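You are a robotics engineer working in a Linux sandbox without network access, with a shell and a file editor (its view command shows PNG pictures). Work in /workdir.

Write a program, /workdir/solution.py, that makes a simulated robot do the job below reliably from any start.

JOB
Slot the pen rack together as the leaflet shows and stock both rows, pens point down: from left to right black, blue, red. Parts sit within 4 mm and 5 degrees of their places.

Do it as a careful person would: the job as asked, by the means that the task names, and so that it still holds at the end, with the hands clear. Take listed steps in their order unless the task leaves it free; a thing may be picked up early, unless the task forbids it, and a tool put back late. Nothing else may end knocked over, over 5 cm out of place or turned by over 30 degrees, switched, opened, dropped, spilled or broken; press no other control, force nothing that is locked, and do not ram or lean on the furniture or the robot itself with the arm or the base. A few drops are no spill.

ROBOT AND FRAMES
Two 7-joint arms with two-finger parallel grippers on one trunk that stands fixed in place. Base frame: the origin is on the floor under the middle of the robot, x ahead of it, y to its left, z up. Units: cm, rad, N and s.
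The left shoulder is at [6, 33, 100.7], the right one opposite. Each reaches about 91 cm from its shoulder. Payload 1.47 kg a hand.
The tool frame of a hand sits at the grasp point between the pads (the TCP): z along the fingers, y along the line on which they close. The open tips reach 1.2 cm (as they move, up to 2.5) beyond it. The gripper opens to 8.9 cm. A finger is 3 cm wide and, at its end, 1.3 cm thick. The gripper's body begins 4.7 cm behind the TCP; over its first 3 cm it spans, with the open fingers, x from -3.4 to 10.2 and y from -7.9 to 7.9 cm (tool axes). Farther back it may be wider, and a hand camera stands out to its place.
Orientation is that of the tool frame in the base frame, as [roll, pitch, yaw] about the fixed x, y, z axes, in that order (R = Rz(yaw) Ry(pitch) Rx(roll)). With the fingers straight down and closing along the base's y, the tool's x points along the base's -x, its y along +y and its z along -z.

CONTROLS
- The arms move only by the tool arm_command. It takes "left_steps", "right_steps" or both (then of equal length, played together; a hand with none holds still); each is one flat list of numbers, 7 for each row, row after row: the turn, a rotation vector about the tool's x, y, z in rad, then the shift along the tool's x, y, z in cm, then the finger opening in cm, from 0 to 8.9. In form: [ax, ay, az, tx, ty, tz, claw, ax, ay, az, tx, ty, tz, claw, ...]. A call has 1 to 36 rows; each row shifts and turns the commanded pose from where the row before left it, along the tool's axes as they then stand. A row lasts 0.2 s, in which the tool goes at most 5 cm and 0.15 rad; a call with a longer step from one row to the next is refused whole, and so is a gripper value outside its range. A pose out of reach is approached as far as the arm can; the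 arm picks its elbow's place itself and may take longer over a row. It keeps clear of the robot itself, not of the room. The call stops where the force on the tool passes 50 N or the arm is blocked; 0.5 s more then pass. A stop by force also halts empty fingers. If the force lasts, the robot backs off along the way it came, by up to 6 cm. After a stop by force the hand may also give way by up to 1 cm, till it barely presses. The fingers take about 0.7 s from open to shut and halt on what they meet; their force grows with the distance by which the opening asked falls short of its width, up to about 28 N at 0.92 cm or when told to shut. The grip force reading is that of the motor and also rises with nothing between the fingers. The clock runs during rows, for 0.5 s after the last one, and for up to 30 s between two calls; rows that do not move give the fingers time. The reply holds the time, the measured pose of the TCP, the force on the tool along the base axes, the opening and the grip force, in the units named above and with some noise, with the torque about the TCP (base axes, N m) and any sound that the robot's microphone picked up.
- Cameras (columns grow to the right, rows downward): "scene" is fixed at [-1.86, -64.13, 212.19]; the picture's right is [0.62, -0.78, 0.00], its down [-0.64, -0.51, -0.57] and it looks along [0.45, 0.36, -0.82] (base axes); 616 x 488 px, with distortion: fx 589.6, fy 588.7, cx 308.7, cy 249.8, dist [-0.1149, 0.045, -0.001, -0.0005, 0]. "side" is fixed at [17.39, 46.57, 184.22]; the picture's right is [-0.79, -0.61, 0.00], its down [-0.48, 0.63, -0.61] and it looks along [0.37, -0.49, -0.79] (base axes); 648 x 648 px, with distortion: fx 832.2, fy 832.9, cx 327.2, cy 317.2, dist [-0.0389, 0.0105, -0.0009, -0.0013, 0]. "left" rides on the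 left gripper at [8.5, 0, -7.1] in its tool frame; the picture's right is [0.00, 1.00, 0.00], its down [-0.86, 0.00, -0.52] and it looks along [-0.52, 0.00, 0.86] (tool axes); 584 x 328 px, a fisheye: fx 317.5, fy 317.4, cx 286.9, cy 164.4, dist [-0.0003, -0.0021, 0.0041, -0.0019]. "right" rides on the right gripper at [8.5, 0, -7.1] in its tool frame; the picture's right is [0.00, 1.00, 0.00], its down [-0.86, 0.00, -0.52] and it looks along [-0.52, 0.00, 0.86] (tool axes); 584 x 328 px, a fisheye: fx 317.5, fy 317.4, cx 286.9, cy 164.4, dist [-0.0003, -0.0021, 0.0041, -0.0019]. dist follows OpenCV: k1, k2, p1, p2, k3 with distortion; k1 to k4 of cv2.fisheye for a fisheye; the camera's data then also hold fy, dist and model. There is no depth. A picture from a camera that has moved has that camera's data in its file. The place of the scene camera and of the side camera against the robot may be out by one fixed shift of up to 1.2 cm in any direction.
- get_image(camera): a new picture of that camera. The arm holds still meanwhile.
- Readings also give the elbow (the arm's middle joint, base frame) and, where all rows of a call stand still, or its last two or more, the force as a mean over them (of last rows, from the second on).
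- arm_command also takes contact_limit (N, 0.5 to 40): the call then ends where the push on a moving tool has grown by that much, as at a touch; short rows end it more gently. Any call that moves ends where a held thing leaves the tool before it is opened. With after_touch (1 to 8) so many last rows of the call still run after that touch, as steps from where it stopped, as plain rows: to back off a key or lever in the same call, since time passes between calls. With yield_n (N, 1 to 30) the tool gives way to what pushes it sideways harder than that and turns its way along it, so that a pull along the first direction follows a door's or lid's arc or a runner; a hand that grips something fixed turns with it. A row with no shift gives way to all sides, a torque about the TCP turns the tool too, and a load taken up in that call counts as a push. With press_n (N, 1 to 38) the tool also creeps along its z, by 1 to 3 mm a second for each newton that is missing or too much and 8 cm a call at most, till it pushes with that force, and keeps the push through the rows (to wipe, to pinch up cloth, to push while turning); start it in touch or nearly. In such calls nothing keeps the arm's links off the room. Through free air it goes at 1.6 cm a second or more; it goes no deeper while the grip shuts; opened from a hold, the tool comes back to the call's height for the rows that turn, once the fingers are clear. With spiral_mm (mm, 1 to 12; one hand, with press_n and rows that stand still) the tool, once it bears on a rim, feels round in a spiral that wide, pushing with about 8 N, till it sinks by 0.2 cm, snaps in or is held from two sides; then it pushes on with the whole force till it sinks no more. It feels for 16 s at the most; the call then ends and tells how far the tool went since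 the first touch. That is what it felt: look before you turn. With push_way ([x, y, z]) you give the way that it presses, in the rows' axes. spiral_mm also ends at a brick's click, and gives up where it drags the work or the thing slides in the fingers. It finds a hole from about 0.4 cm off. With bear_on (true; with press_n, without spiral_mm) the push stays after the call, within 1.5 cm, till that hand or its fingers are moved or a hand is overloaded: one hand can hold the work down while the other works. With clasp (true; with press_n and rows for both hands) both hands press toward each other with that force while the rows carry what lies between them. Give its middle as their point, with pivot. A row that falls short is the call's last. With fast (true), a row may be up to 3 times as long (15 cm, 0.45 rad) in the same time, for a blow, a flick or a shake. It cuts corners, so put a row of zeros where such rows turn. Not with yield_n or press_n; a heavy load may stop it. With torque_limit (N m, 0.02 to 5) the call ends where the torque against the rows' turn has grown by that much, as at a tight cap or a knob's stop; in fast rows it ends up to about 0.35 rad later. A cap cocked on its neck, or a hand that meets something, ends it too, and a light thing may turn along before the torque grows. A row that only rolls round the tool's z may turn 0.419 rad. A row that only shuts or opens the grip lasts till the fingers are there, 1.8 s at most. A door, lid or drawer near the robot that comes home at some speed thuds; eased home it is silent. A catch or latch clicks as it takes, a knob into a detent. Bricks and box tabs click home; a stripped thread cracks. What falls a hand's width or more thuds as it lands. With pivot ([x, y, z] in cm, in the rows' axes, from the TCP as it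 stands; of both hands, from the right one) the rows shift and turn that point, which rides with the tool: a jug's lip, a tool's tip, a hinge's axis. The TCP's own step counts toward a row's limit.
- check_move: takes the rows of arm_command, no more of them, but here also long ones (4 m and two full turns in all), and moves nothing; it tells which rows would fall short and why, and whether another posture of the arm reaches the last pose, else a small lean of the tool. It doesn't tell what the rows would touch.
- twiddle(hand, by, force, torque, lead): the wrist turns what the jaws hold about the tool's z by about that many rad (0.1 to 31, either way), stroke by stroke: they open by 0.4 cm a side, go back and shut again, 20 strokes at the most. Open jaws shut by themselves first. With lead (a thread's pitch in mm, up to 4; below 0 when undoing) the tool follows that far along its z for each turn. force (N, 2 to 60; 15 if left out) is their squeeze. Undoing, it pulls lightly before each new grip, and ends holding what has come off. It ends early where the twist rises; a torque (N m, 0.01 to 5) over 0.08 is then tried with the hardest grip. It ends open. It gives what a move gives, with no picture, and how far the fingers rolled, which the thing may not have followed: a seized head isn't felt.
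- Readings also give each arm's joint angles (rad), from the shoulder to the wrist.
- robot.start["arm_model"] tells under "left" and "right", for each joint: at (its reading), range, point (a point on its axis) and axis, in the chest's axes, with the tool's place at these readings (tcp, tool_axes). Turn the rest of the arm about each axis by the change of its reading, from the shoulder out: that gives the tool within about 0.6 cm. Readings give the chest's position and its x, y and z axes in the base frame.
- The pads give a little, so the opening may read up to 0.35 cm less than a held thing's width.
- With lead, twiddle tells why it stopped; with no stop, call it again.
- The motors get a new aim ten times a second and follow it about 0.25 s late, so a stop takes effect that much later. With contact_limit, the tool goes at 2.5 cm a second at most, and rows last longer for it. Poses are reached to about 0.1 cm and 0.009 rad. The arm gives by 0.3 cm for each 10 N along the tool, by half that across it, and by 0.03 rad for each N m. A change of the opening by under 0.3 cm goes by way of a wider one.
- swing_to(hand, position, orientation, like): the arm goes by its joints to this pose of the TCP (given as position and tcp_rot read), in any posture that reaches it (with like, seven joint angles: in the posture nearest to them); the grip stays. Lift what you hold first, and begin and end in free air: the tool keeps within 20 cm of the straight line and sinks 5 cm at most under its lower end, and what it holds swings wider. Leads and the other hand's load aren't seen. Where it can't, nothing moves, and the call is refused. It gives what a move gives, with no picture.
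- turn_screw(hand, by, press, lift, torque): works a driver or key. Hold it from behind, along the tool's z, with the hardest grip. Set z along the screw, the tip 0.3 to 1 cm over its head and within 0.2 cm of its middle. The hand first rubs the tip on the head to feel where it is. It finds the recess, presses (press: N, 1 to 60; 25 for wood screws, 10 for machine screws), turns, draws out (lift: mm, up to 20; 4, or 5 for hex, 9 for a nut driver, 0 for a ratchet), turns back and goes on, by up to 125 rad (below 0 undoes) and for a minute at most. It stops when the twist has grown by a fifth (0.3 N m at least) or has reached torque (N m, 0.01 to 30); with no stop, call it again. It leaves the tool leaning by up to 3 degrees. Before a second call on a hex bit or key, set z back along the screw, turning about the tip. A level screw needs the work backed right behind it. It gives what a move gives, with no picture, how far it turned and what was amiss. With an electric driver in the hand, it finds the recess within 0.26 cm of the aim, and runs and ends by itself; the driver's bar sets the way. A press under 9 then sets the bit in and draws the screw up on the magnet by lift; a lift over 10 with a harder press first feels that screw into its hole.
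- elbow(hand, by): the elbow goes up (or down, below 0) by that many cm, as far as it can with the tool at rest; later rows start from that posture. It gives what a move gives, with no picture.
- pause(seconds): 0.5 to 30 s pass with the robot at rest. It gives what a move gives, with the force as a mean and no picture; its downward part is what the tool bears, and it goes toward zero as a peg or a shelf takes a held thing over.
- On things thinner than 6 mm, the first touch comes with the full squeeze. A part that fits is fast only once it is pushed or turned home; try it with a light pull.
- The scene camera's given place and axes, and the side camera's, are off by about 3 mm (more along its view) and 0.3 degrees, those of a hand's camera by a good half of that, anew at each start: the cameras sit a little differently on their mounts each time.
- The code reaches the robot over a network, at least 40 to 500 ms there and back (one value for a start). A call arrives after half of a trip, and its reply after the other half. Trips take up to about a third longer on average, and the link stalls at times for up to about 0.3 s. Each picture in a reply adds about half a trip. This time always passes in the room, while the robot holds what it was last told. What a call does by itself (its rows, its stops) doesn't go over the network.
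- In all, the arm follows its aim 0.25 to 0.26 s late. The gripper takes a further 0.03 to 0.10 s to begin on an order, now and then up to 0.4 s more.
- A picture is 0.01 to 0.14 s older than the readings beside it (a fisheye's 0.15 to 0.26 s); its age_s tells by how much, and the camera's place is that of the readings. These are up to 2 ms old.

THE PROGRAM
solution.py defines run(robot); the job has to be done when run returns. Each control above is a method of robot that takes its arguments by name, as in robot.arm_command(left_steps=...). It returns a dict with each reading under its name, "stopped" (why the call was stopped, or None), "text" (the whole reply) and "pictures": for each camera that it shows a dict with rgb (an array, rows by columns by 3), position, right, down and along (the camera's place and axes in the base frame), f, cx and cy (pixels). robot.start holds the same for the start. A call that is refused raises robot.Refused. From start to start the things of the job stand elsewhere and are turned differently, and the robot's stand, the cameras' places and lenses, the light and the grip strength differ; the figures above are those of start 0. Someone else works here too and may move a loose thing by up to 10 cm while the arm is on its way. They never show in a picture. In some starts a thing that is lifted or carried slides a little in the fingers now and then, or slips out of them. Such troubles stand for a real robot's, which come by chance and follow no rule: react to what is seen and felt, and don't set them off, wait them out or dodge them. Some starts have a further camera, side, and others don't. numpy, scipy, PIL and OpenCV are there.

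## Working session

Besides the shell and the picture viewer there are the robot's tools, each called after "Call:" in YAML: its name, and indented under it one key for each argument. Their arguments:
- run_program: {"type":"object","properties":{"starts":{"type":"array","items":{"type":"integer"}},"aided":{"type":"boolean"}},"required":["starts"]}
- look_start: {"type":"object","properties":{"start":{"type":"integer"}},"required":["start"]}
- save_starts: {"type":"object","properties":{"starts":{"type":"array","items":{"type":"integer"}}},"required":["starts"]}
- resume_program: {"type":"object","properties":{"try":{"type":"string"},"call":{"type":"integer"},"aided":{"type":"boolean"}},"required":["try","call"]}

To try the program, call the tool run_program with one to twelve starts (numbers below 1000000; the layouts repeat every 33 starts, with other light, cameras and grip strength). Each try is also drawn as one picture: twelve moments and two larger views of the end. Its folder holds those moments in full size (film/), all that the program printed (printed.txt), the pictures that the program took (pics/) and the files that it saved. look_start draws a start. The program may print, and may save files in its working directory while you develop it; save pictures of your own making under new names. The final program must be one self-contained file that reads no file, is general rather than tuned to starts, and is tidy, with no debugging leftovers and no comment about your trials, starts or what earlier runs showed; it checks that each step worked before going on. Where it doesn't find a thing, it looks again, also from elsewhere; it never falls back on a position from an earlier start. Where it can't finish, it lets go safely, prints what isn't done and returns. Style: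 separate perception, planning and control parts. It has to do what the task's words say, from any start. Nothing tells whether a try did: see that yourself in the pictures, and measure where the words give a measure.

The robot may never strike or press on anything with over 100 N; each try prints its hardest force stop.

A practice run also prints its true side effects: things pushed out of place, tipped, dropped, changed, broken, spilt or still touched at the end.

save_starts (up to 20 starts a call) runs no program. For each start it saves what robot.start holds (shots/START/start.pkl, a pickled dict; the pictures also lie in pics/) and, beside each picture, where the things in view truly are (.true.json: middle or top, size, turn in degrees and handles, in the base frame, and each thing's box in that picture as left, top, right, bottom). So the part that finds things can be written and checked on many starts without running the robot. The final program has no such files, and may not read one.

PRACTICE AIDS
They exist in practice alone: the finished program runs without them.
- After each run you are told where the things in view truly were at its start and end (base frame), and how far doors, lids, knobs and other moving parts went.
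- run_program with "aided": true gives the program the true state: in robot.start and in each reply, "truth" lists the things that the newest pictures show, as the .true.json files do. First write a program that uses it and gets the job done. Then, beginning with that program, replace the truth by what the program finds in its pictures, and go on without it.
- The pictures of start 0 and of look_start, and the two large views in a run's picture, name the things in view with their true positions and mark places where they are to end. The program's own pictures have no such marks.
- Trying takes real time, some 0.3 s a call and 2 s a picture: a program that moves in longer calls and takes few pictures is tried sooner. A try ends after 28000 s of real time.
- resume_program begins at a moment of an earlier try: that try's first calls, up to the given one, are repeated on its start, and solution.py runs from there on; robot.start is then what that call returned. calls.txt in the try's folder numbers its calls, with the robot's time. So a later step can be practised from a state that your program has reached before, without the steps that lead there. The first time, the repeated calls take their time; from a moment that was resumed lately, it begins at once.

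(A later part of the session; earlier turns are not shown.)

```bash
cd /workdir && cat src/46_grasp.py src/50_control.py
```

```text
# ======================================================================
# Planning: grasps
# ======================================================================

PAD = np.array(list(itertools.product(np.arange(-1.4, 1.5, 0.2), [0], np.arange(-0.6, 2.3, 0.2))))      # points between the pads
RISE = {SIDE: 3.5, HEADER: 3.0, PLATE: 2.5, PEN: 6.0}        # the stroke that frees a part from its stand


class Grasp:
    """A tool pose in a thing's axes, the opening on the way in, the width held, and how awkward it is.

    The pinch is the point, in the tool's axes, about which the thing could swivel between the pads.
    A regular grasp comes from the thing's top and can take it to its seat. A makeshift one comes
    from the direction given as its approach, and goes deeper than its pose where there is room.
    """

    def __init__(self, tool, opening, width, cost, pinch=(0, 0, 1.2), approach=None, deeper=0.0):
        self.tool, self.opening, self.width, self.cost, self.pinch, self.deeper = tool, opening, width, cost, shift(*pinch), deeper
        self.regular, self.approach = approach is None, Z if approach is None else approach

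    def stroke(self, length):
        """Tool poses from the grasp back along its approach."""
        return np.array([moved(self.tool, far * self.approach) for far in np.linspace(0, length, 2 + int(length / 2.5))])

    def clears(self, shape):
        """Whether the open hand keeps off the thing itself."""
        hand = Boxes.joined([finger_boxes(self.opening), PALM.grown(0.35)]).placed(moved(self.tool, -self.deeper * self.approach))
        return shape.boxes.gaps(hand.frames, hand.halves).min() > 0.1


def panel_grasps(shape, spots, azimuths, tilts, opening):
    """Pinches of an upright panel from above; broad, deep ones over its middle are best."""
    grasps = []
    for spot, azimuth, tilt in itertools.product(spots, azimuths, tilts):
        tool = hand_pose(spot, azimuth, tilt)
        touching = PAD[shape.boxes.holds(apply(tool, PAD))]
        if len(touching) > 40:
            pinch, higher = touching.mean(0), shape.boxes.holds(apply(tool, PAD) + SLIDE * Z)
            breadth, lever = np.linalg.norm(touching - pinch, axis=1).mean(), np.linalg.norm((apply(tool, pinch) - shape.middle)[:2])
            grasps.append(Grasp(tool, opening, SHEET, abs(tilt) / 80 + lever / 7 + 0.5 * (1 - len(touching) / len(PAD))
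                                + max(0, 1.1 - breadth) + 0.6 * max(0, 0.6 - higher.mean()), pinch))
    return [grasp for grasp in grasps if grasp.clears(shape)]


def plate_grasps():
    """Pinches of a level plate with the lower corners of the fingertips, from hole to hole or from a hole to an end."""
    near, far, end = COLUMN_Y[0] - HOLE / 2, COLUMN_Y[0] + HOLE / 2, PLATE_LENGTH / 2
    spans = [(-near, near, 0.0), (HOLE / 2, near, 0.3), (far, end, 0.6), (HOLE / 2, end, 0.5)]
    grasps = []
    for (low, high, cost), side, azimuth, tilt in itertools.product(spans, (1, -1), (0, 180), np.arange(17.5, 58, 2.5)):
        width, sine, cosine = high - low, math.sin(math.radians(tilt)), math.cos(math.radians(tilt))
        chord = min(HOLE - 0.16, 0.45 / (sine * cosine))             # of the corner, where it enters the hole
        corner = (shift(0, side * (low + high) / 2, SHEET / 2 - chord * sine * cosine) @ spin(Z, azimuth)
                  @ shift(chord * (sine * sine - 0.5), 0, 0) @ hand_pose((0, 0, 0), 0, tilt))
        tip = fingertip(width)
        grasps.append(Grasp(corner @ shift(1.5, 0, -tip), width + HOLE - FINGER, width, cost + abs(tilt - 32) / 50, (-1.3, 0, tip - 0.2)))
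    return grasps


def rim_grasps(shape, plane):
    """Shallow pinches of a flat part from all round its rim; the y axis of the plane stands on its faces."""
    grasps, depths = [], np.arange(-14, 0, 0.2)
    for angle, aside in itertools.product(range(0, 360, 15), np.arange(-9, 9.1, 1.5)):
        lane = shift(*shape.middle) @ plane @ spin(Y, angle) @ shift(aside)
        touching = shape.boxes.holds(apply(lane, (PAD + depths[:, None, None] * Z).reshape(-1, 3))).reshape(len(depths), -1)
        for first in np.flatnonzero(touching.sum(1) > 55)[:1]:
            tool, pinch = lane @ shift(0, 0, depths[first]), PAD[touching[first]].mean(0)
            cost = 0.2 + np.linalg.norm(apply(tool, pinch) - shape.middle) / 25
            grasps += [Grasp(tool @ spin(Z, roll), 1.7, SHEET, cost, apply(spin(Z, roll), pinch), -lane[:3, 2], 1.2) for roll in (0, 180)]
    return grasps


def edge_grasps(spots, bite):
    """Pinches across a lying thing with the very fingertips.

    Each spot is a frame on the face that lies up, with the jaws closing along its y, and the width and the cost there.
    """
    grasps = []
    for (spot, width, cost), azimuth, tilt, play in itertools.product(spots, (0, 180), (0, 15, -15, 30, -30, 45, -45, 55), (1.4, 0.7)):
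        corner = np.array([-1.5 * np.sign(tilt), 0, fingertip(width)])
        tool = spot @ hand_pose((0, 0, -bite), azimuth, tilt) @ shift(*-corner)
        grasps.append(Grasp(tool, width + play, width, cost + abs(tilt) / 90 + (1.4 - play) / 3, corner - 0.2 * Z, spot[:3, 2], 0.9))
    return grasps


GRASPS = {
    SIDE: panel_grasps(SIDE, [(x, 0, z) for x in (0.4, 1.2, 2.2, 3.2, 4.2) for z in (8.3, 8.8, 9.3, 10.3, 11.0, 11.6, 12.4)],
                       (0, 180), range(-35, 36, 5), 2.4),
    HEADER: panel_grasps(HEADER, [(0, y, z) for y in np.arange(-4.5, 4.6, 1.5) for z in (9.4, 10.3, 11.3, 12.4)],
                         (90, -90), range(-45, 46, 5), 6.0),
    PLATE: plate_grasps(),
    PEN: [Grasp(hand_pose((0, 0, z), 0, tilt) @ shift(0, 0, -1.3), 2.1, 1.1, abs(tilt - 10) / 100 + (z - 9.4) / 4)
          for z in (9.4, 10.3, 11.2, 12.2) for tilt in range(-40, 51, 5)],
}


@functools.cache
def makeshift_grasps(shape):
    """Grasps for a part that lies or leans where it fell."""
    if shape is PEN:
        spots = [(shift(0.5, 0, z) @ spin(Y, 90), 1.1, abs(z - 5) / 8) for z in (2.8, 4.0, 5.2, 6.5, 8.0, 9.5, 11.0, 12.3)]
        grasps = edge_grasps(spots, 0.7)
    elif shape is PLATE:
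        spots = [(shift(0, y, SHEET / 2) @ spin(Z, 90), PLATE_WIDTH, 0.3 - abs(y) / 25) for y in np.arange(-7.2, 7.3, 1.8)]
        grasps = edge_grasps(spots, 0.3) + rim_grasps(shape, spin(X, 90))
    elif shape is SIDE:
        low, post = SHOULDER_Z[0], SIDE_LENGTH / 2 - RISER_X
        spans = [(ROW_X[0], (low + TAB_HEIGHT) / 2, 0, low + TAB_HEIGHT, 0.0), (-6.45, low / 2, 0, low, 0.3),
                 (RISER_X + post / 2, 11.6, 90, post, 0.4)]
        spots = [(shift(x, 0, z) @ spin(X, face) @ shift(0, 0, SHEET / 2) @ spin(Z, azimuth), width, cost)
                 for x, z, azimuth, width, cost in spans for face in (90, -90)]
        grasps = edge_grasps(spots, 0.3) + rim_grasps(shape, np.eye(4))
    else:
        grasps = rim_grasps(shape, spin(Z, 90))
    return [grasp for grasp in grasps if grasp.clears(shape)]


def ways_to_take(part):
    """Turns of a part as it is gripped, each with its cost: a pen looks the same all round and a plate on both faces,
    and the closing fingers stand the header up in its slot or lean it over."""
    if part.shape is HEADER and part.carrier is not None:
        straight = pose(part.frame[:3, :3].T @ upright(part.frame)[:3, :3])
        return [(straight @ spin(Y, lean), abs(lean) / 8) for lean in (0, -2, -4, 2, 4)]
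    if part.shape is PLATE:
        return [(spin(Y, angle), 0.0) for angle in (0, 180)]
    return [(spin(Z, angle), 0.0) for angle in SPINS[part.shape]]


def with_spins(shape, frames):
    return np.array([frame @ spin(Z, angle) for frame in frames for angle in SPINS[shape]])


def rate_strokes(hand, grasps, frames, length, obstacles, least=0.05, lift=None):
    """How well each grasp suits each of the frames, all along its approach and after a lift: grasps by frames."""
    ratings = np.zeros((len(grasps), len(frames)))
    for opening in {grasp.opening for grasp in grasps}:
        chosen = [index for index, grasp in enumerate(grasps) if grasp.opening == opening]
        tools = np.array([frames[:, None] @ grasps[index].stroke(length) for index in chosen])
        if lift is not None:
            tools = np.concatenate([tools, shift(*lift / 2) @ tools[:, :, :1], shift(*lift) @ tools[:, :, :1]], 2)
        room, posture = Body(hand.shoulder, opening).assess(tools, obstacles)
        ratings[chosen] = np.where(room > least, np.minimum(room, 1.2) + posture.ease, -np.inf).reshape(tools.shape[:3]).min(2)
        for failure in hand.failures:
            ratings[chosen] -= np.maximum(1 - np.linalg.norm((tools[:, :, 0] - failure) * [2, 2, 2, 0.4], axis=(2, 3)) / 2, 0)
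    return ratings


def way_out(part, obstacles):
    """The shift by which a fallen part comes free most easily."""
    ways = np.vstack([Z, part.frame[:3, :3].T, -part.frame[:3, :3].T, unit(RANDOM.normal(size=(60, 3)) + Z)])
    ways, boxes = ways[ways[:, 2] > 0], part.boxes
    frames = np.array([[shift(*far * way) @ boxes.frames for far in (0.5, 1, 2, 3, 4.5)] for way in ways])
    return 4.5 * ways[(np.minimum(obstacles.gaps(frames, boxes.halves).min(2), 0.3).mean(1) + 0.3 * ways[:, 2]).argmax()]


class Transfer:
    """A hand that is to take a part, its grasp, the index of the way to take it, how good all that is, and the lift if it is not plain."""

    def __init__(self, hand, part, grasp, way, rating, lift=None):
        self.hand, self.part, self.grasp, self.way, self.rating, self.lift = hand, part, grasp, way, rating, lift

    @property
    def frame(self):
        """The part's pose as it is gripped, by where it is now known to be."""
        return self.part.frame @ ways_to_take(self.part)[self.way][0]

    @property
    def tool(self):
        return self.frame @ self.grasp.tool

    @property
    def approach(self):
        return self.frame[:3, :3] @ self.grasp.approach


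def plan_transfer(hand, part, goals, drop, obstacles):
    """How a hand best takes a part with a regular grasp to one of some goals, which lie at the foot of upright strokes."""
    grasps, (turns, costs), goals = GRASPS[part.shape], zip(*ways_to_take(part)), with_spins(part.shape, goals)
    taking = (rate_strokes(hand, grasps, part.frame @ turns, RISE[part.shape], obstacles) - costs) / 2 - [[grasp.cost] for grasp in grasps]
    chosen = np.argsort(-taking.max(1))[:max(1, min(np.isfinite(taking).any(1).sum(), 5000 // len(goals)))]
    placing = rate_strokes(hand, [grasps[index] for index in chosen], goals, drop, obstacles) / 2
    ratings = (taking[chosen, :, None] + placing[:, None] - angles_between(part.frame @ turns, goals) / 600).max(2)
    best, way = np.unravel_index(ratings.argmax(), ratings.shape)
    return Transfer(hand, part, grasps[chosen[best]], way, ratings.max())


def plan_rescue(hand, part, obstacles):
    """How a hand best gets hold of a fallen part in any way at all, for the other hand to take it over."""
    grasps, turns = makeshift_grasps(part.shape) + GRASPS[part.shape], [turn for turn, _ in ways_to_take(part)]
    lift = way_out(part, obstacles) if part.astray else RISE[part.shape] * part.frame[:3, 2]
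    ratings = rate_strokes(hand, grasps, part.frame @ turns, RISE[part.shape], obstacles, lift=lift) / 2 - [[grasp.cost] for grasp in grasps]
    best, way = np.unravel_index(ratings.argmax(), ratings.shape)
    return Transfer(hand, part, grasps[best], way, ratings.max() - 0.7, lift)


def best_goal(hand, goals, costs, drop, obstacles):
    """Of some poses for the part that a hand holds, the one that it reaches best, or None."""
    part, goals = hand.load, with_spins(hand.load.shape, goals)
    held = Grasp(inverse(hand.load_in_tool), part.grasp.opening, part.grasp.width, 0.0)
    ratings = (rate_strokes(hand, [held], goals, drop, obstacles, least=-0.3)[0] - np.repeat(costs, len(SPINS[part.shape]))
               - angles_between(part.frame[None], goals)[0] / 300)
    return goals[ratings.argmax()] if ratings.max() > -np.inf else None


def second_grasps(giver, goals, drop, obstacles):
    """Transfers, best first, by which the other hand could take a part out of the giver's hand as far as both hands go."""
    part, taker, rise = giver.load, giver.other, RISE[giver.load.shape]
    turns, regular, makeshift = np.array([turn for turn, _ in ways_to_take(part)]), GRASPS[part.shape], makeshift_grasps(part.shape)
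    fingers = Body(giver.shoulder, part.grasp.opening).hand.placed(inverse(giver.load_in_tool))
    holding = Boxes.joined(fingers.placed(shift(*far * part.grasp.approach)) for far in (0, rise / 2, rise))
    placing = rate_strokes(taker, regular, with_spins(part.shape, goals[:12]), drop, obstacles).max(1) / 2
    transfers = []
    for grasp, use in zip(regular + makeshift, np.concatenate([np.maximum(placing, -1.2), np.full(len(makeshift), -1.0)])):
        hand = Body(taker.shoulder, grasp.opening).hand
        rooms = holding.gaps((turns[:, None] @ grasp.stroke(rise))[:, :, None] @ hand.frames, hand.halves).min((1, 2))
        transfers += [Transfer(taker, part, grasp, way, use - grasp.cost + min(room, 2.5) / 3) for way, room in enumerate(rooms) if room > 0.8]
    return sorted(transfers, key=lambda transfer: -transfer.rating)


def plan_handover(giver, goals, drop, obstacles, risk):
    """The pose at which a hand best holds its part out, and the transfer by which the other one takes it there."""
    part, taker, rise, size = giver.load, giver.other, RISE[giver.load.shape], 6000
    rotations = Rotation.from_quat(RANDOM.normal(size=(size, 4))).as_matrix()
    centres = RANDOM.uniform((54, -22, 82), (80, 26, 104), (size, 3))
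    frames = frames_from(rotations[..., 0], rotations[..., 2], centres) @ shift(*-part.shape.middle)
    tools = frames[:, None] @ Grasp(inverse(giver.load_in_tool), 0, 0, 0, approach=part.grasp.approach).stroke(rise)
    room, posture = giver.body().assess(tools, obstacles, 1.5)
    merits = np.where(room > 2.5, posture.ease - 0.1 * abs(posture.twist), -np.inf).reshape(tools.shape[:2]).min(1)
    merits -= risk(centres) / 20 + angles_between(giver.aim[None], tools[:, 0])[0] / 300
    frames, tools, merits = (values[np.isfinite(merits)] for values in (frames, tools, merits))
    options = []
    for transfer in second_grasps(giver, goals, drop, obstacles)[:300:5] if len(frames) else ():
        strokes = (frames @ ways_to_take(part)[transfer.way][0])[:, None] @ transfer.grasp.stroke(rise)
        room, posture = Body(taker.shoulder, transfer.grasp.opening).assess(strokes, obstacles, 1.5)
        totals = merits + np.where(room > 2.0, posture.ease - 0.1 * abs(posture.twist), -np.inf).reshape(strokes.shape[:2]).min(1)
        options += [(transfer.rating + totals[index] / 2, tools[index, 0], strokes[index], transfer) for index in np.argsort(-totals)[:8]]
    for merit, tool, stroke, transfer in sorted(options, key=lambda option: -option[0]):
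        arm = Body(giver.shoulder, giver.gap).boxes(tool, giver.shoulder + Z)
        if merit > -np.inf and Body(taker.shoulder, transfer.grasp.opening).assess(stroke, arm)[0].min() > 0.8:
            return tool, transfer
    raise Blocked(f"the hands cannot pass the {part.name} between them")


def plan_rest(hand, places, obstacles):
    """The tool pose at which a hand's load lies as low as it can on one of some places of the table."""
    load, rotations = hand.load.shape, Rotation.from_quat(RANDOM.normal(size=(3000, 4))).as_matrix()
    frames = np.array([pose(rotation) @ shift(*-load.middle) for rotation in rotations])
    heights = np.array([-load.boxes.placed(frame).lowest for frame in frames])
    frames[:, :3, 3] += RANDOM.choice(places, len(frames))[:, :3, 3] * [1, 1, 0] + np.outer(TABLE_Z + heights, Z)
    tools = frames @ inverse(hand.load_in_tool)
    return tools[np.where(hand.body().assess(tools, obstacles)[0] > 0.03, heights, np.inf).argmin()]


def line_up(home, ends, targets, lead):
    """The pose nearest to home that points a part's ends at the targets, with the leading end right on its own."""
    swing = np.cross(unit(home[:3, :3] @ (ends[0] - ends[-1])), unit(targets[0] - targets[-1]))
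    frame = pose(turn(swing)) @ home
    return moved(frame, targets[lead] - apply(frame, ends[lead]))


# ======================================================================
# Control: the hands
# ======================================================================

SHOULDERS = {"left": (6.0, 33.0, 0.0), "right": (6.0, -33.0, 0.0)}      # from the chest
BERTH = 2.0                                  # how far the arms keep off each other, unless they pass a part


class Hand:
    """One arm: its latest readings, the pose last commanded, its camera, and the thing it holds and the seat that is for."""

    def __init__(self, robot, name):
        self.robot, self.name, self.other = robot, name, None
        self.side = 1 if name == "left" else -1
        self.shoulder = np.add(robot.start["chest position"], SHOULDERS[name])
        self.load = self.errand = self.tool = None
        self.reserved = Boxes()              # room that the arm is about to need
        self.berth, self.pictures = BERTH, 0
        self.failures = []                   # tool poses at which a grasp has failed
        self.read(robot.start)
        self.aim, self.opening = self.tool, min(self.gap, WIDE_OPEN)
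        picture = robot.start["pictures"][name]
        self.camera = Camera(picture)
        self.camera_offset = (self.tool @ CAMERA)[:3, 3] - picture["position"]      # pictures against readings

    def read(self, reply):
        tool = pose(Rotation.from_euler("xyz", reply[self.name + "_tcp_rot"]).as_matrix(), reply[self.name + "_position"])
        if self.load is not None:
            self.load.frame = squared(tool @ self.load_in_tool)
        self.tool, self.gap, self.force = tool, reply[self.name + "_finger_gap"], np.array(reply[self.name + "_contact_force"])
        self.joints, self.elbow = np.array(reply[self.name + "_joint angles"]), np.array(reply[self.name + "_elbow"])

    @property
    def load_in_tool(self):
        return inverse(self.tool) @ self.load.frame

    def call(self, control, **arguments):
        try:
            reply = getattr(self.robot, control)(**arguments)
        except self.robot.Refused as refusal:
            raise Trouble(f"the {self.name} arm refused a move: {refusal}") from None
        self.read(reply)
        self.other.read(reply)
        return reply

    def body(self, sag=0.0):
        """The arm with its load, which may hang lower by the sag."""
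        load = self.load and self.load.shape.boxes.placed(self.load_in_tool).swept(-sag * self.tool[2, :3])
        return Body(self.shoulder, self.gap, load)

    def boxes(self, margin=0.0):
        """The arm and the hand as they stand, without what the hand holds."""
        return Body(self.shoulder, self.gap, margin=margin).boxes(self.tool, self.elbow)

    def let_go(self):
        """Note that the held thing is no longer in the fingers."""
        thing, self.load = self.load, None
        thing.grasp, thing.astray = None, True
        return thing

    def take_hold(self, part, grasp, frame):
        """Note that the fingers have closed on a part that stood at a pose; the pads have centred it between them."""
        offset = as_twist(inverse(self.tool @ grasp.pinch) @ frame @ grasp.tool @ grasp.pinch) * [1, 0, 1, 0, 1, 0]
        part.frame = self.tool @ grasp.pinch @ as_frame(offset) @ inverse(grasp.tool @ grasp.pinch)
        part.carrier, part.grasp, part.astray, self.load = None, grasp, False, part

    def tool_for(self, frame):
        """The tool pose that puts the held thing at a pose."""
        return frame @ inverse(self.load_in_tool)

    def rows(self, poses):
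        """The argument that takes the hand from the first pose through the others."""
        twists = [as_twist(inverse(a) @ b) for a, b in zip(poses, poses[1:])]
        return {self.name + "_steps": [float(value) for twist in twists for value in (*twist[3:], *twist[:3], self.opening)]}

    def can_pass(self, corners):
        return "would fall short" not in self.robot.check_move(**self.rows([self.aim] + corners))["text"]

    def send(self, poses, **options):
        """Play one row to each pose; returns why the arm stopped early, or None."""
        for first in range(0, len(poses), 36):
            path = [self.aim] + poses[first:first + 36]
            stopped, self.aim = self.call("arm_command", **self.rows(path), **options)["stopped"], path[-1]
            if stopped:                      # the commanded pose stays on its line, as far along as the tool got
                along = np.concatenate([line(a, b, 0.02, 0.2) for a, b in zip(path, path[1:])])
                self.aim = min(along, key=lambda frame: gap_between(frame, self.tool) @ np.array([1, 0.02]))
            if self.load is not None and (self.gap < self.load.grasp.width - 0.35 or "left the tool" in (stopped or "")):
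                lost = self.let_go()
                raise Trouble(f"the {lost.name} has left the {self.name} hand")
            if stopped:
                return stopped
        return None

    def through(self, corners, step, degrees=7.5, rests=1):
        """Row poses along straight legs through the corners, resting at each."""
        poses = [self.aim]
        for corner in corners:
            poses += list(line(poses[-1], corner, step, degrees)[1:]) + [corner] * rests
        return poses[1:]

    def go(self, *corners, step=3.0):
        """Move through free air and come to rest."""
        stopped = self.send(self.through(corners, step) + [corners[-1]])
        if stopped:
            raise Trouble(f"the {self.name} arm {stopped}")
        if gap_between(self.tool, self.aim)[0] > 2.0:
            self.aim = self.tool
            raise Trouble(f"the {self.name} arm fell short of its goal")

    def feel(self, *corners, limit=3.0, step=0.15):
        """Move slowly and stop at a touch; returns whether there was one."""
        return bool(self.send(self.through(corners, step, 1.5, rests=0), contact_limit=limit))

    def trim(self, share):
        """Take it that a share of the gap between the commanded and the measured pose will last."""
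        miss = as_twist(inverse(self.aim) @ self.tool)
        note('trim', self.tool[:3, 3] - self.aim[:3, 3], np.degrees(self.aim[:3, :3] @ miss[3:]))
        self.aim = self.aim @ as_frame(share * miss)

    def settle(self, *corners, rounds=1):
        """Creep to a nearby pose; each round averages more of the arm's error away."""
        for done in range(rounds):
            self.go(*corners[-1 if done else 0:], step=0.6)
            self.trim(0.35 if rounds == 1 else 0.8 / (done + 1))

    def grip(self, opening):
        self.opening = opening
        self.send([self.aim])

    def swing(self, target):
        """Go to a pose by the joints, into the elbow-up posture."""
        posture, way = Posture(self.shoulder, target[None]), target[:3, 3] - self.shoulder
        like = [-self.side * math.atan2(way[1], way[0]), 0.3, 0.0, 1.6, -self.side * posture.twist[0], posture.flex[0],
                self.side * posture.roll[0]]
        reply = self.call("swing_to", hand=self.name, position=target[:3, 3].tolist(), like=[float(angle) for angle in like],
                          orientation=Rotation.from_matrix(target[:3, :3]).as_euler("xyz").tolist())
        self.aim = self.tool if reply["stopped"] else target
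        if reply["stopped"]:
            raise Trouble(f"the {self.name} arm {reply['stopped']}")

    def look(self):
        picture, self.pictures = self.robot.get_image(camera=self.name)["pictures"][self.name], self.pictures + 1
        blocked = [hand.boxes(0.1) for hand in (self, self.other)]
        if self.load is not None and self.load.shape is PEN and self.load.grasp.regular:      # seen end on, it tells nothing sure
            blocked.append(self.load.boxes.grown(0.2))
        return View(self.camera, moved(camera_pose(picture), self.camera_offset), Boxes.joined(blocked), picture["rgb"])
```

```bash
cd /workdir && cat src/55_arms.py src/60_job.py
```

```text
# ======================================================================
# Control: getting about
# ======================================================================

class Arms:
    """Moves both hands among the things of the scene."""

    def __init__(self, robot, scene):
        self.scene, self.hands = scene, (Hand(robot, "left"), Hand(robot, "right"))
        self.hands[0].other, self.hands[1].other = self.hands[::-1]

    @property
    def loaded(self):
        """The hand that holds a part, or None."""
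        return next((hand for hand in self.hands if hand.load is not None), None)

    def nearest(self, thing):
        return min(self.hands, key=lambda hand: np.linalg.norm(thing.middle - hand.shoulder))

    def obstacles(self, hand):
        return Boxes.joined([self.scene.obstacles(hand.load), hand.other.boxes().grown(hand.other.berth), hand.other.reserved])

    def route(self, hand, goal):
        """A load stays low over the work place, away from the table's edges, and with room under it to slide."""
        obstacles, area = self.obstacles(hand), np.array([stand.middle for stand in self.scene.stands.values()])
        for sag, margins in ((SLIDE, (1.5, 0.8)), (SLIDE / 2, (0.8,)), (0, (0.8, 0.3))) if hand.load else ():
            router, hanging = Router(hand.body(sag), hand.aim, goal, obstacles), hand.tool[2, 3] - hand.load.boxes.lowest
            with contextlib.suppress(Blocked):
                return router.improve(*router.search(margins, area), lambda points: self.scene.risk_at(points - hanging * Z))
            note('no route with sag', sag)
        return Router(hand.body(), hand.aim, goal, obstacles).search((3.0, 1.8, 0.8, 0.3))[0]

    def travel(self, hand, goal):
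        route = self.route(hand, goal)
        if not hand.can_pass(route):
            raise Blocked(f"the {hand.name} arm cannot follow its route")
        hand.go(*route, step=4.5 if hand.load is None else 2.5)
        hand.trim(0.7)
        note(hand.name[0], 'travel', len(route), rpy(hand.tool), 'q', hand.joints)

    def above(self, hand, tool, most=SLIDE + 0.8):
        """The pose as far over a tool pose, up to a limit, as the hand can go straight."""
        steps = np.array([moved(tool, up * Z) for up in np.linspace(0, most, 7)])
        room = hand.body().assess(steps, self.obstacles(hand), 0.3)[0]
        return steps[max(0, np.cumprod(room > min(room[0] - 0.15, 0.3)).sum() - 1)]

    def park(self, hand, yielding=True):
        """Take a hand up and back, and its elbow to the top; if the other arm is in the way, that goes first."""
        home = hand_pose((41, hand.side * 42, 111), 0)
        try:
            if gap_between(hand.aim, home)[0] > 1.0:
                self.travel(hand, home)
        except Blocked:
            if not yielding:
                raise
            self.park(hand.other, False)
            self.travel(hand, home)
        if abs(hand.joints[2]) > 0.3 and hand.load is None:
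            hand.swing(home)
            note('swung', hand.joints)

    def wake(self, hand):
        """Bring a hand from wherever it starts to above the table."""
        hand.opening = WIDE_OPEN
        above = moved(hand.aim, max(0, 111 - hand.aim[2, 3]) * Z)
        hand.go(above, pose(above[:3, :3], (50, hand.side * 30, 111)), step=4.5)
        hand.swing(hand_pose((63, hand.side * 19, 108), 0, 25))

    def withdraw(self, hand):
        """After trouble, take a hand gently straight up until it is clear of everything."""
        if hand.load is None and hand.opening == 0:
            hand.grip(hand.gap + 0.3)
        steps = np.array([moved(hand.aim, up * Z) for up in np.arange(0, 9, 0.5)])
        room = hand.body().assess(steps, self.obstacles(hand), 0.1)[0]
        target = steps[np.minimum(room, 1.0).argmax()]
        if gap_between(hand.aim, target)[0] > 0.1:
            hand.feel(target, limit=8.0, step=0.3)


# ======================================================================
# Control: looking
# ======================================================================

FOUND = 0.6                                  # the support that a missing part must have after a close look


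class Eyes:
    """Takes the hands' cameras to where they tell most, and keeps the scene up to date."""

    def __init__(self, arms):
        self.arms, self.scene, self.hands, self.acquainted = arms, arms.scene, arms.hands, False

    def overview(self, thorough):
        """Pictures of the whole work place, each time from a little elsewhere; a loaded hand joins in only to be thorough."""
        views = []
        for hand in self.hands:
            if hand.load is not None and not thorough:
                views.append(hand.look())
                continue
            for x, y, azimuth, tilt in ((63, 19, 0, 25), (68, 31, -25, 48)):
                offset = RANDOM.uniform((-3, -1, 0), (1, 3, 3)) * (hand.pictures > 1) + 3 * Z * (hand.load is not None)
                with contextlib.suppress(Blocked):
                    self.arms.travel(hand, hand_pose(((x, y, 108) + offset) * [1, hand.side, 1], hand.side * azimuth, tilt))
                views.append(hand.look())
        return views

    def inspect(self, hand, things, count=1, known=(), with_mount=False, lowest=91.0):
        """Pictures from the places where the hand's camera adds most to what the known views tell about the things."""
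        targets, views = {thing: Boxes.joined([self.scene.boxes(thing), hand.other.boxes()]) for thing in things}, []
        for _ in range(count):
            options = plan_viewpoints(hand.body(), hand.camera, hand.aim, targets, [*known, *views], self.arms.obstacles(hand), with_mount, lowest)
            for option in options[:12]:
                with contextlib.suppress(Blocked):
                    self.arms.travel(hand, option)
                    break
                note('blocked', rpy(option))
            views.append(hand.look())
        return views

    def look_around(self, hands, things, count=2, known=(), **options):
        """Pictures of things by each of some hands in turn, with the other one out of the way."""
        views = []
        for hand in hands:
            self.arms.park(hand.other)
            views += self.inspect(hand, things, count, [*known, *views], **options)
        return views

    def survey(self, thorough):
        """Find out anew how everything stands."""
        views = self.overview(thorough)
        self.scene.survey(views)
        if not self.acquainted:
            self.get_acquainted(views)
        if self.arms.loaded is None:
            self.verify(self.scene.carried_by(self.scene.base), views)
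            self.scene.strike_off([part for part in self.scene.loose() if self.scene.missing(*part.kind) < 0])      # of a wrong colour
            for kind in dict.fromkeys(seat.kind for seat in SEATS):
                while self.scene.missing(*kind) > 0 and self.search(kind, views):
                    pass

    def get_acquainted(self, views):
        """Find the parts where they are laid out, and how the cameras sit."""
        stores = [self.scene.stands[HOLDER], self.scene.stands[PEN_BLOCK]]
        self.scene.find_plates(views)
        for stand in stores:
            self.scene.take_stock(stand, views)
        self.calibrate()
        for stand in stores:
            closer = views + self.look_around([self.arms.nearest(stand)], self.scene.carried_by(stand) or [stand], 2, views)
            self.scene.take_stock(stand, closer)
            self.scene.confirm(stand, closer)
        self.acquainted = True

    def calibrate(self):
        """Find how each hand's camera sits on its mount, from pictures of the base from all round."""
        base, cameras = self.scene.base, [hand.camera for hand in self.hands]
        views = [view for hand in self.hands for view in self.look_around([hand], [base], 3, with_mount=True)]
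        errors, fit = [camera.error for camera in cameras], Fit(BASE, base.frame, views, STANDING, self.scene.boxes(base), free=cameras)
        note('calib', rpy(fit.frame), fit.hits, fit.counts, [tw(hand.camera.error) for hand in self.hands])
        if fit.support < CLEARLY_SEEN:
            cameras[0].error, cameras[1].error = errors
            raise Trouble("the base is not where it was")
        self.scene.relocate(base, fit.frame)

    def search(self, kind, views):
        """Look for a missing part from ever more places, adding to the views; a find counts once it has had a close look."""
        suspects, looked_at = [thing for thing in self.scene.gone if thing.kind == kind][-1:], []
        places = [Thing(part.shape, moved(part.frame, (TABLE_Z - part.boxes.lowest) * Z), astray=True) for part in suspects]
        places += list(self.scene.stands.values())
        for _ in range(9):
            part, support = self.scene.seek(*kind, views, suspects)
            examined = part is not None and any(np.linalg.norm(part.middle - thing.middle) < 3.0 for thing in looked_at)
            if examined and support > FOUND:
                self.scene.enter(part, views)
                return True
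            if support > SEEN and not examined:
                suspects.append(part)
                places.insert(0, part)
            if not places:
                break
            looked_at.append(places.pop(0))
            hands = self.hands if looked_at[-1] is self.scene.base else [self.arms.nearest(looked_at[-1])]
            views += self.look_around(hands, looked_at[-1:], 2, views, lowest=94.0)
        return False

    def verify(self, parts, views):
        """Whether parts sit in the rack, from the top down. One that fails a closer look too is struck off, unless it bears others."""
        amiss = []
        for part in sorted(parts, key=lambda part: -SEATS.index(part.seat)):
            if self.scene.is_home(part, views) or self.scene.bears(part):
                continue
            closer = self.look_around(self.hands, [part], lowest=94.0)
            if self.scene.measure_rack(closer) and not self.scene.is_home(part, closer):
                amiss.append(part.seat)
                part.dislodge()
                self.scene.strike_off([part])
        return amiss


# ======================================================================
# The job
# ======================================================================

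PATIENCE = 7                                 # setbacks in a row, with no further part in place, before giving up
MOST_PASSES = 4                              # of a part between the hands in one go


class Job:
    def __init__(self, robot):
        self.scene = Scene()
        self.arms = Arms(robot, self.scene)
        self.eyes, self.planner = Eyes(self.arms), Planner(self.scene, self.arms.hands)
        self.handling = Handling(self.eyes)
        self.setbacks = self.most_seated = 0

    def fetch(self):
        transfer, seat = self.planner.next_transfer()
        transfer.hand.errand = seat
        self.handling.pick(transfer)

    def deliver(self, regrasp=False):
        """Take the held part to where it should go; it changes hands till one has a grasp that will do."""
        for passes in range(MOST_PASSES + 1):
            hand = self.arms.loaded
            part, seat = hand.load, hand.errand
            goals, costs, drop = self.planner.destination(part, seat)
            suitable = part.grasp.regular and (passes or not regrasp)
            goal = best_goal(hand, goals, costs, drop, self.scene.obstacles(part)) if suitable else None
            if goal is not None:
                self.arms.park(hand.other)
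                return self.handling.lay_down(hand, goal) if seat is None else self.fill(hand, seat, goal)
            if passes < MOST_PASSES:
                self.handling.hand_over(hand, goals, drop)
        raise Trouble(f"no hand gets a good grasp of the {part.name}")

    def fill(self, hand, seat, goal):
        """Put the held part into its seat, let go, and see that it sits."""
        part, tool = hand.load, hand.tool_for(goal)
        try:
            self.arms.travel(hand, self.arms.above(hand, moved(tool, seat.hover * Z)))
            Insertion(self.eyes, hand, seat).carry_out()
        except Trouble:
            hand.failures += [tool] * (hand.load is not None)
            raise
        self.handling.release(hand)
        part.lodge(self.scene.base, seat.frame, seat)
        note('SEATED', seat.name)
        self.check([part], [each.look() for each in self.arms.hands])
        seated = len(self.scene.carried_by(self.scene.base))
        if seated > self.most_seated:
            self.most_seated, self.setbacks, hand.failures, hand.other.failures = seated, 0, [], []

    def check(self, parts, views):
        self.scene.measure_rack(views)
        for seat in self.eyes.verify(parts, views):
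            raise Trouble(f"the {seat.name} does not sit in its place")

    def build(self):
        """Go on from the present state to the end, and look the rack over from both sides."""
        if self.arms.loaded is not None:
            self.deliver(regrasp=self.setbacks in (3, 5))
        while self.scene.open_seats():
            self.fetch()
            self.deliver()
        parts = self.scene.carried_by(self.scene.base)
        note('AUDIT')
        self.check(parts, self.eyes.look_around(self.arms.hands, parts))

    def finish(self):
        """Let go of whatever is held, take the hands away, and tell what isn't done."""
        for hand in sorted(self.arms.hands, key=lambda hand: hand.load is None):
            with contextlib.suppress(Trouble):
                self.arms.withdraw(hand)
                if hand.load is not None:
                    self.handling.set_aside(hand)
                self.arms.park(hand)
        parts = {seat: self.scene.part_in(seat) for seat in SEATS}
        undone = [seat.name for seat, part in parts.items() if part is None or not sits(seat.shape, part.frame, self.scene.home(seat))]
        print(f"Not in place: {', '.join(undone)}." if undone else "The rack is put together and stocked.")

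    def work(self):
        for hand in self.arms.hands:
            with contextlib.suppress(Trouble):
                self.arms.wake(hand)
        while self.setbacks < PATIENCE:
            try:
                for hand in self.arms.hands:
                    self.arms.withdraw(hand)
                self.eyes.survey(thorough=self.setbacks > 1)
                self.build()
                break
            except Trouble as trouble:
                note('TROUBLE', trouble)
                print(f"Trouble: {trouble}.")
                self.setbacks += 1
        self.finish()


def run(robot):
    Job(robot).work()
```

```bash
cd /workdir && cat src/57_handle.py dev/tail.py dev/e_rescue.py
```

```text
# ======================================================================
# Control: taking, passing and putting down
# ======================================================================

class Handling:
    """Grips parts and lets go of them."""

    def __init__(self, eyes):
        self.eyes, self.arms, self.scene = eyes, eyes.arms, eyes.scene

    def reach_for(self, transfer, known=()):
        """Bring the open fingers before a part, looking on the way; returns how far off they stand."""
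        hand, part = transfer.hand, transfer.part
        views = [*known, *self.eyes.inspect(hand, [part], 1 if part.on_table or part.carrier else 2, known)]
        self.scene.confirm_loose(part, views)
        hand.grip(transfer.grasp.opening)
        far = RISE[part.shape] + 1.5 * (part.shape is SIDE and part.carrier is not None)
        self.arms.travel(hand, moved(transfer.tool, far * transfer.approach))
        self.scene.confirm_loose(part, views + [hand.look()])
        return far

    def close_on(self, transfer, far):
        """Feel the way in and shut the fingers; if they don't get the part, they go back out."""
        hand, grasp, goal, approach = transfer.hand, transfer.grasp, transfer.tool, transfer.approach
        fine = grasp.opening - grasp.width < 0.8
        hand.settle(moved(goal, (0.8 if fine else far) * approach), rounds=3 if fine else 1)
        touched = hand.feel(moved(goal, 0.5 * approach), step=0.45) if grasp.deeper and not fine else False
        touched = touched or hand.feel(moved(goal, -grasp.deeper * approach), step=0.1 if fine or grasp.deeper else 0.45)
        note('at', tw(inverse(goal) @ hand.tool), touched)
        inside = (hand.tool - goal)[:3, 3] @ approach < (0.25 if fine or grasp.deeper else 0.5)
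        if inside and touched and grasp.deeper:           # the tips reach further as they close
            hand.go(moved(hand.aim, (0.15 + max(0.0, fingertip(grasp.width) - fingertip(grasp.opening))) * approach), step=0.2)
        if inside:
            hand.grip(0.0)
            note('gripped', hand.gap, hand.force, tw(inverse(goal) @ hand.tool))
            if abs(hand.gap - grasp.width) <= 0.3:
                return
            hand.grip(grasp.opening)
        hand.feel(moved(goal, far * approach), limit=8.0, step=0.3)
        raise Trouble(f"the fingers {'did not close on' if inside else 'met something on the way to'} the {transfer.part.name}")

    def grip(self, transfer, known=()):
        """Get a part between the fingers; a grasp that fails is less likely to be chosen again."""
        note('pick', transfer.part.name, transfer.hand.name, round(transfer.rating, 2), rpy(transfer.grasp.tool), transfer.grasp.width, transfer.grasp.regular, transfer.lift)
        try:
            self.close_on(transfer, self.reach_for(transfer, known))
        except Trouble:
            transfer.hand.failures.append(transfer.tool)
            raise

    def pick(self, transfer):
        """Take a part from where it stands or lies."""
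        hand, part, astray = transfer.hand, transfer.part, transfer.part.astray
        self.arms.park(hand.other)
        if abs(hand.joints[2]) > 0.6:
            self.arms.park(hand)
        self.grip(transfer)
        lifted = moved(hand.aim, RISE[part.shape] * transfer.approach if transfer.lift is None else transfer.lift)
        hand.take_hold(part, transfer.grasp, transfer.frame)
        if astray and hand.feel(lifted, limit=10.0, step=0.3):
            hand.failures.append(hand.tool)
            self.release(hand)
            raise Trouble(f"the {part.name} does not come free")
        hand.go(lifted, self.arms.above(hand, lifted), step=0.8)
        if part.shape is not PEN:
            self.scene.measure(part, [hand.look()])

    def release(self, hand):
        """Open the fingers and take them back the way they came."""
        grasp, part = hand.load.grasp, hand.let_go()
        way = part.frame[:3, :3] @ grasp.approach
        hand.grip(grasp.opening)
        hand.go(moved(hand.aim, 0.8 * way), step=0.2)
        hand.go(moved(hand.aim, (2.0 if part.shape is PLATE else 4.0) * way), step=1.0)

    def hand_over(self, giver, goals, drop):
        """Pass the held part to the other hand, with a view to its goals."""
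        taker, part, old = giver.other, giver.load, giver.load.grasp
        self.arms.park(taker)
        tool, transfer = plan_handover(giver, goals, drop, self.scene.obstacles(part), self.scene.risk_at)
        note('HANDOVER', part.name, giver.name, rpy(tool))
        self.arms.travel(giver, tool)
        giver.berth = taker.berth = 0.3
        try:
            self.grip(transfer, [giver.look()])
            way, frame = part.frame[:3, :3] @ old.approach, transfer.frame
            taker.take_hold(giver.let_go(), transfer.grasp, frame)
            taker.errand = giver.errand
            giver.grip(old.opening)
            giver.go(moved(giver.aim, 0.8 * way), step=0.2)
            giver.go(moved(giver.aim, (RISE[part.shape] - 0.8) * way), step=0.8)
            self.arms.park(giver)
        finally:
            giver.berth = taker.berth = BERTH
        if part.shape is not PEN:
            self.scene.measure(part, [taker.look()])

    def lay_down(self, hand, goal):
        """Put the held plate level on the table."""
        plate = hand.load
        self.arms.travel(hand, self.arms.above(hand, hand.tool_for(moved(goal, RISE[PLATE] * Z))))
        self.scene.confirm(plate, [hand.look()])
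        hand.feel(hand.tool_for(moved(goal, 0.7 * Z)), step=0.45)
        hand.feel(hand.tool_for(moved(goal, -0.3 * Z)), step=0.12)
        note('laid', rpy(plate.frame))
        if plate.frame[2, 3] - goal[2, 3] > 0.4:
            raise Trouble("the plate met something on its way to the table")
        plate.frame = upright(plate.frame, TABLE_Z + SHEET / 2)
        self.release(hand)
        plate.astray = False
        self.scene.confirm(plate, [hand.look()], needed=False)

    def set_aside(self, hand):
        """Lower whatever a hand holds till it touches the table, and let go of it."""
        self.arms.park(hand.other)
        tool = plan_rest(hand, self.scene.bare_places(), self.scene.obstacles(hand.load))
        self.arms.travel(hand, moved(tool, 3.0 * Z))
        hand.feel(moved(tool, -1.0 * Z), step=0.2)
        self.release(hand)


# ======================================================================
# Control: putting a part in
# ======================================================================

# Where to try in turn against an opening as seen, in cm along the base's x and y.
PROBES = [(0, 0), (0, 0), (0, 0.05), (0, -0.05), (0.06, 0), (0, 0.1), (0, -0.1), (-0.06, 0), (0, 0.15), (0, -0.15),
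          (0.12, 0.04), (-0.12, -0.04), (0, 0.2), (0, -0.2)]
POISED, CAUGHT, ENGAGED = -0.27, 0.35, 0.6   # depths of an end that is just over its opening, just in it and safely in it


class Insertion:
    """One hand lowers its part from over a seat into it while the other looks on.

    The ends go in one after the other, the nearer one first, which tilts the wrist toward the shoulder.
    """

    def __init__(self, eyes, hand, seat):
        self.eyes, self.scene, self.hand, self.part, self.seat, self.seen_from = eyes, eyes.scene, hand, hand.load, seat, []
        self.place = aligned(seat.shape, seat.frame, inverse(self.scene.base.frame) @ self.part.frame)
        self.order = np.argsort(np.linalg.norm(self.scene.mouths(seat) - hand.shoulder, axis=1))
        self.ends = apply(inverse(self.place) @ seat.frame, seat.ends)[self.order]

    @property
    def home(self):
        return self.scene.base.frame @ self.place

    @property
    def mouths(self):
        return self.scene.mouths(self.seat)[self.order]

    def watch(self, anew, needed=False):
        """Measure the part and the rack with both cameras; the free hand finds a new place if asked, or if they don't show."""
        rack = [self.scene.part_in(guide) for guide in self.seat.guides if guide] or [self.scene.base]
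        for move in (anew, True, True):
            own = [self.hand.look()]
            if move:
                self.seen_from += self.eyes.inspect(self.hand.other, [self.part] + rack, 1, own + self.seen_from, lowest=82.0)
            views = own + [self.seen_from[-1] if move else self.hand.other.look()]
            if self.scene.measure_rack(views) and self.scene.measure(self.part, views) in (True, needed or None):
                return
        raise Trouble(f"the {self.part.name} and the rack do not show as they should")

    def peck(self, depths, lead, probe):
        """Try to get the leading end into its opening."""
        hand, seat, targets, order = self.hand, self.seat, self.mouths, np.arange(len(self.ends))
        inward = (0.4, -0.04)[lead] * (seat.shape is SIDE) * unit(targets[-1] - targets[0])      # short of the groove's end
        targets[lead:] += self.scene.base.frame[:3, :2] @ PROBES[probe] + inward
        start = np.where(order < lead, np.minimum(depths, ENGAGED), max(seat.entry - seat.clear, min(depths[lead], 0)) + POISED)
        start = start + (order > lead) * (POISED - ENGAGED)
        finish = np.where(order > lead, POISED, ENGAGED)
        above, inside = (hand.tool_for(line_up(self.home, self.ends, targets - np.outer(each, Z), lead)) for each in (start, finish))
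        if probe:
            hand.trim(0.25)
        hand.settle(*[moved(hand.aim, 0.15 * Z)] * (probe > 0), above, rounds=1 if probe or lead else 3)
        hand.feel(inside, limit=2.0, step=0.25 if seat.shape is PEN else 0.07)
        note('peck', lead, probe, (apply(self.part.frame, self.ends) - self.mouths).dot(self.scene.base.frame[:3, :3]).ravel(), hand.force)

    def push_home(self, limit):
        hand, home = self.hand, self.home
        if self.part.frame[2, 3] - home[2, 3] > 0.6:
            hand.feel(hand.tool_for(moved(home, 0.4 * Z)), limit=limit, step=0.3 if self.seat.shape is PEN else 0.15)
        hand.feel(hand.tool_for(moved(home, -0.4 * Z)), limit=limit, step=0.1)
        note('home', limit, tw(inverse(home) @ self.part.frame), hand.force)

    def lower(self):
        """Look before each move, and end when the part has been pushed home."""
        probes, limits = [0] * len(self.ends), [3.0, 5.0, 8.0, 12.0]
        for attempt in range(30):
            self.watch(anew=attempt % 7 == 6)
            depths = (self.mouths - apply(self.part.frame, self.ends))[:, 2]
            lead = int((depths < CAUGHT).argmax())
            note('depths', depths)
            if depths.min() > self.seat.entry - 0.3 and len(limits) < 4:
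                return
            if depths.min() >= CAUGHT and limits:
                self.push_home(limits.pop(0))
            elif depths.min() < CAUGHT and probes[lead] < len(PROBES):
                self.peck(depths, lead, probes[lead])
                probes[lead] += 1
            else:
                break
        raise Trouble(f"the {self.seat.name} does not go in")

    def carry_out(self):
        hand = self.hand
        hand.reserved = hand.boxes(0.5).swept((self.home - self.part.frame)[2, 3] * Z).grown(0.5)
        try:
            self.watch(anew=True, needed=True)
            hover = hand.tool_for(moved(self.home, self.seat.hover * Z))
            hand.go(moved(hover, max(0.0, hand.aim[2, 3] - hover[2, 3]) * Z), hover, step=1.0)
            self.lower()
        finally:
            hand.reserved = Boxes()


# ---------------------------------------------------------------- development harness
import pickle, time, sys, traceback, os
np.set_printoptions(precision=2, suppress=True, linewidth=170)
class EndOfLog(BaseException): pass
class Recorder:
    def __init__(s, robot, replay=None, upto=0):
        s.robot=robot; s.Refused=robot.Refused if robot else type('Refused',(Exception,),{})
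        s.old=pickle.load(open(replay,'rb'))[:upto+1] if replay else []
        s.start=s.old[0][2] if s.old else robot.start
        s.log=[('start',{},s.start)]; s.time=0; s.truth=s.start.get('truth')
    def __getattr__(s,n):
        def f(**k):
            i=len(s.log)
            if i<len(s.old):
                m,k0,o=s.old[i]
                if m!=n or k0.keys()!=k.keys(): raise EndOfLog(f'replay differs at {i}: {m} {list(k0)} vs {n} {list(k)}')
                if 'refused' in o: s.log.append((n,k,o)); raise s.Refused(o['refused'])
            else:
                if s.robot is None: raise EndOfLog('end')
                try: o=getattr(s.robot,n)(**k)
                except s.Refused as e:
                    s.log.append((n,k,{'refused':str(e)})); raise
            s.log.append((n,k,o)); s.time=o.get('time',s.time)
            if 'truth' in o: s.truth=o['truth']
            return o
        return f
REC=None
NOTES=None
def note(*a):
    print(f'[{len(REC.log)-1} {REC.time:.0f}s]',*a,file=NOTES or sys.stdout,flush=True)
def rpy(F): return np.r_[F[:3,3],Rotation.from_matrix(F[:3,:3]).as_euler('xyz',degrees=True)]
def tw(F): t=as_twist(F); return np.r_[t[:3],np.degrees(t[3:])]
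def extra(o): return ' | '.join(l for l in o['text'].split('\n') if not l.startswith(('left_','right_','time','chest','left joints','right joints')))[:400]
_call=Hand.call
def call(self,control,**k):
    o=_call(self,control,**k); opts={a:b for a,b in k.items() if not a.endswith('_steps') and control=='arm_command'}
    if opts or o.get('stopped') or extra(o) or VERBOSE: note(self.name[0],control[:5],opts,self.tool[:3,3],'F',self.force,'gap',self.gap,extra(o))
    return o
Hand.call=call
VERBOSE=False
_run=globals().get('main_run') or run
def run(robot,replay=REPLAY):
    global REC,NOTES
    if robot: NOTES=open('notes.txt','w')
    REC=Recorder(robot,*replay); t=time.process_time()
    try: _run(REC)
    except EndOfLog as e: print('ENDOFLOG',e)
    except Exception: traceback.print_exc(file=NOTES or sys.stdout); print(traceback.format_exc()[-300:])
    finally:
        note('cpu',round(time.process_time()-t))
        if robot: pickle.dump(REC.log,open('log.pkl','wb'))

KINDS=[0,5,4,1,6,2,0,7,4,1,5,3]
def inject(J,hand,goal,seat,rnd):
    P=hand.through(J.arms.route(hand,J.arms.above(hand,hand.tool_for(moved(goal,seat.hover*Z)))),2.5)
    k=rnd.randrange(1,len(P)); w=hand.load.grasp.width
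    hand.send(P[:k]); part=hand.let_go(); hand.opening=w+1.2; hand.send([P[k],P[k],P[k],P[k]])
    note('DROP',part.name,part.colour,k,len(P),rpy(part.frame),'lowest',round(part.boxes.lowest,1))
def main_run(robot):
    import random,re
    J=Job(robot); S=J.scene; seed=int(abs(robot.start['left_position'][0])*1000+abs(robot.start['right_position'][1])*77777); rnd=random.Random(seed)
    m=re.search(r'start(\d+)',os.getcwd()); note('cwd',os.getcwd())
    seat=SEATS[KINDS[(int(m.group(1)) if m else seed)%12]]; print('testing',seat.name)
    for h in J.arms.hands: J.arms.wake(h)
    drops=fails=0
    while fails<4:
        try:
            for h in J.arms.hands: J.arms.withdraw(h)
            J.eyes.survey(fails>1)
            if J.arms.loaded is None:
                parts=S.loose(*seat.kind); odd=[p for p in parts if p.astray]
                if S.missing(*seat.kind): print('not found'); note('NOTFOUND'); break
                if drops>=2 and not odd: break
                tr=J.planner.any_transfer(odd or parts,[S.home(seat)],seat.hover)
                if tr.rating==-np.inf: print('no grasp',rpy(tr.part.frame)); note('NOGRASP'); break
                tr.hand.errand=seat; J.handling.pick(tr)
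            for passes in range(5):
                hand=J.arms.loaded
                goal=best_goal(hand,[S.home(seat)],[0.],seat.hover,S.obstacles(hand.load)) if hand.load.grasp.regular else None
                if goal is not None: break
                J.handling.hand_over(hand,[S.home(seat)],seat.hover)
            else: print('passes'); break
            if drops:
                J.arms.park(hand.other); S.confirm(hand.load,[hand.look()]+J.eyes.inspect(hand.other,[hand.load],1,lowest=84)); print('recovered',passes,'passes',fails,'fails'); note('RECOVERED'); fails=0
            if drops>=2: break
            J.arms.park(hand.other); inject(J,hand,goal,seat,rnd); drops+=1
        except Trouble as e: note('TROUBLE',e); print('T:',e); fails+=1
```

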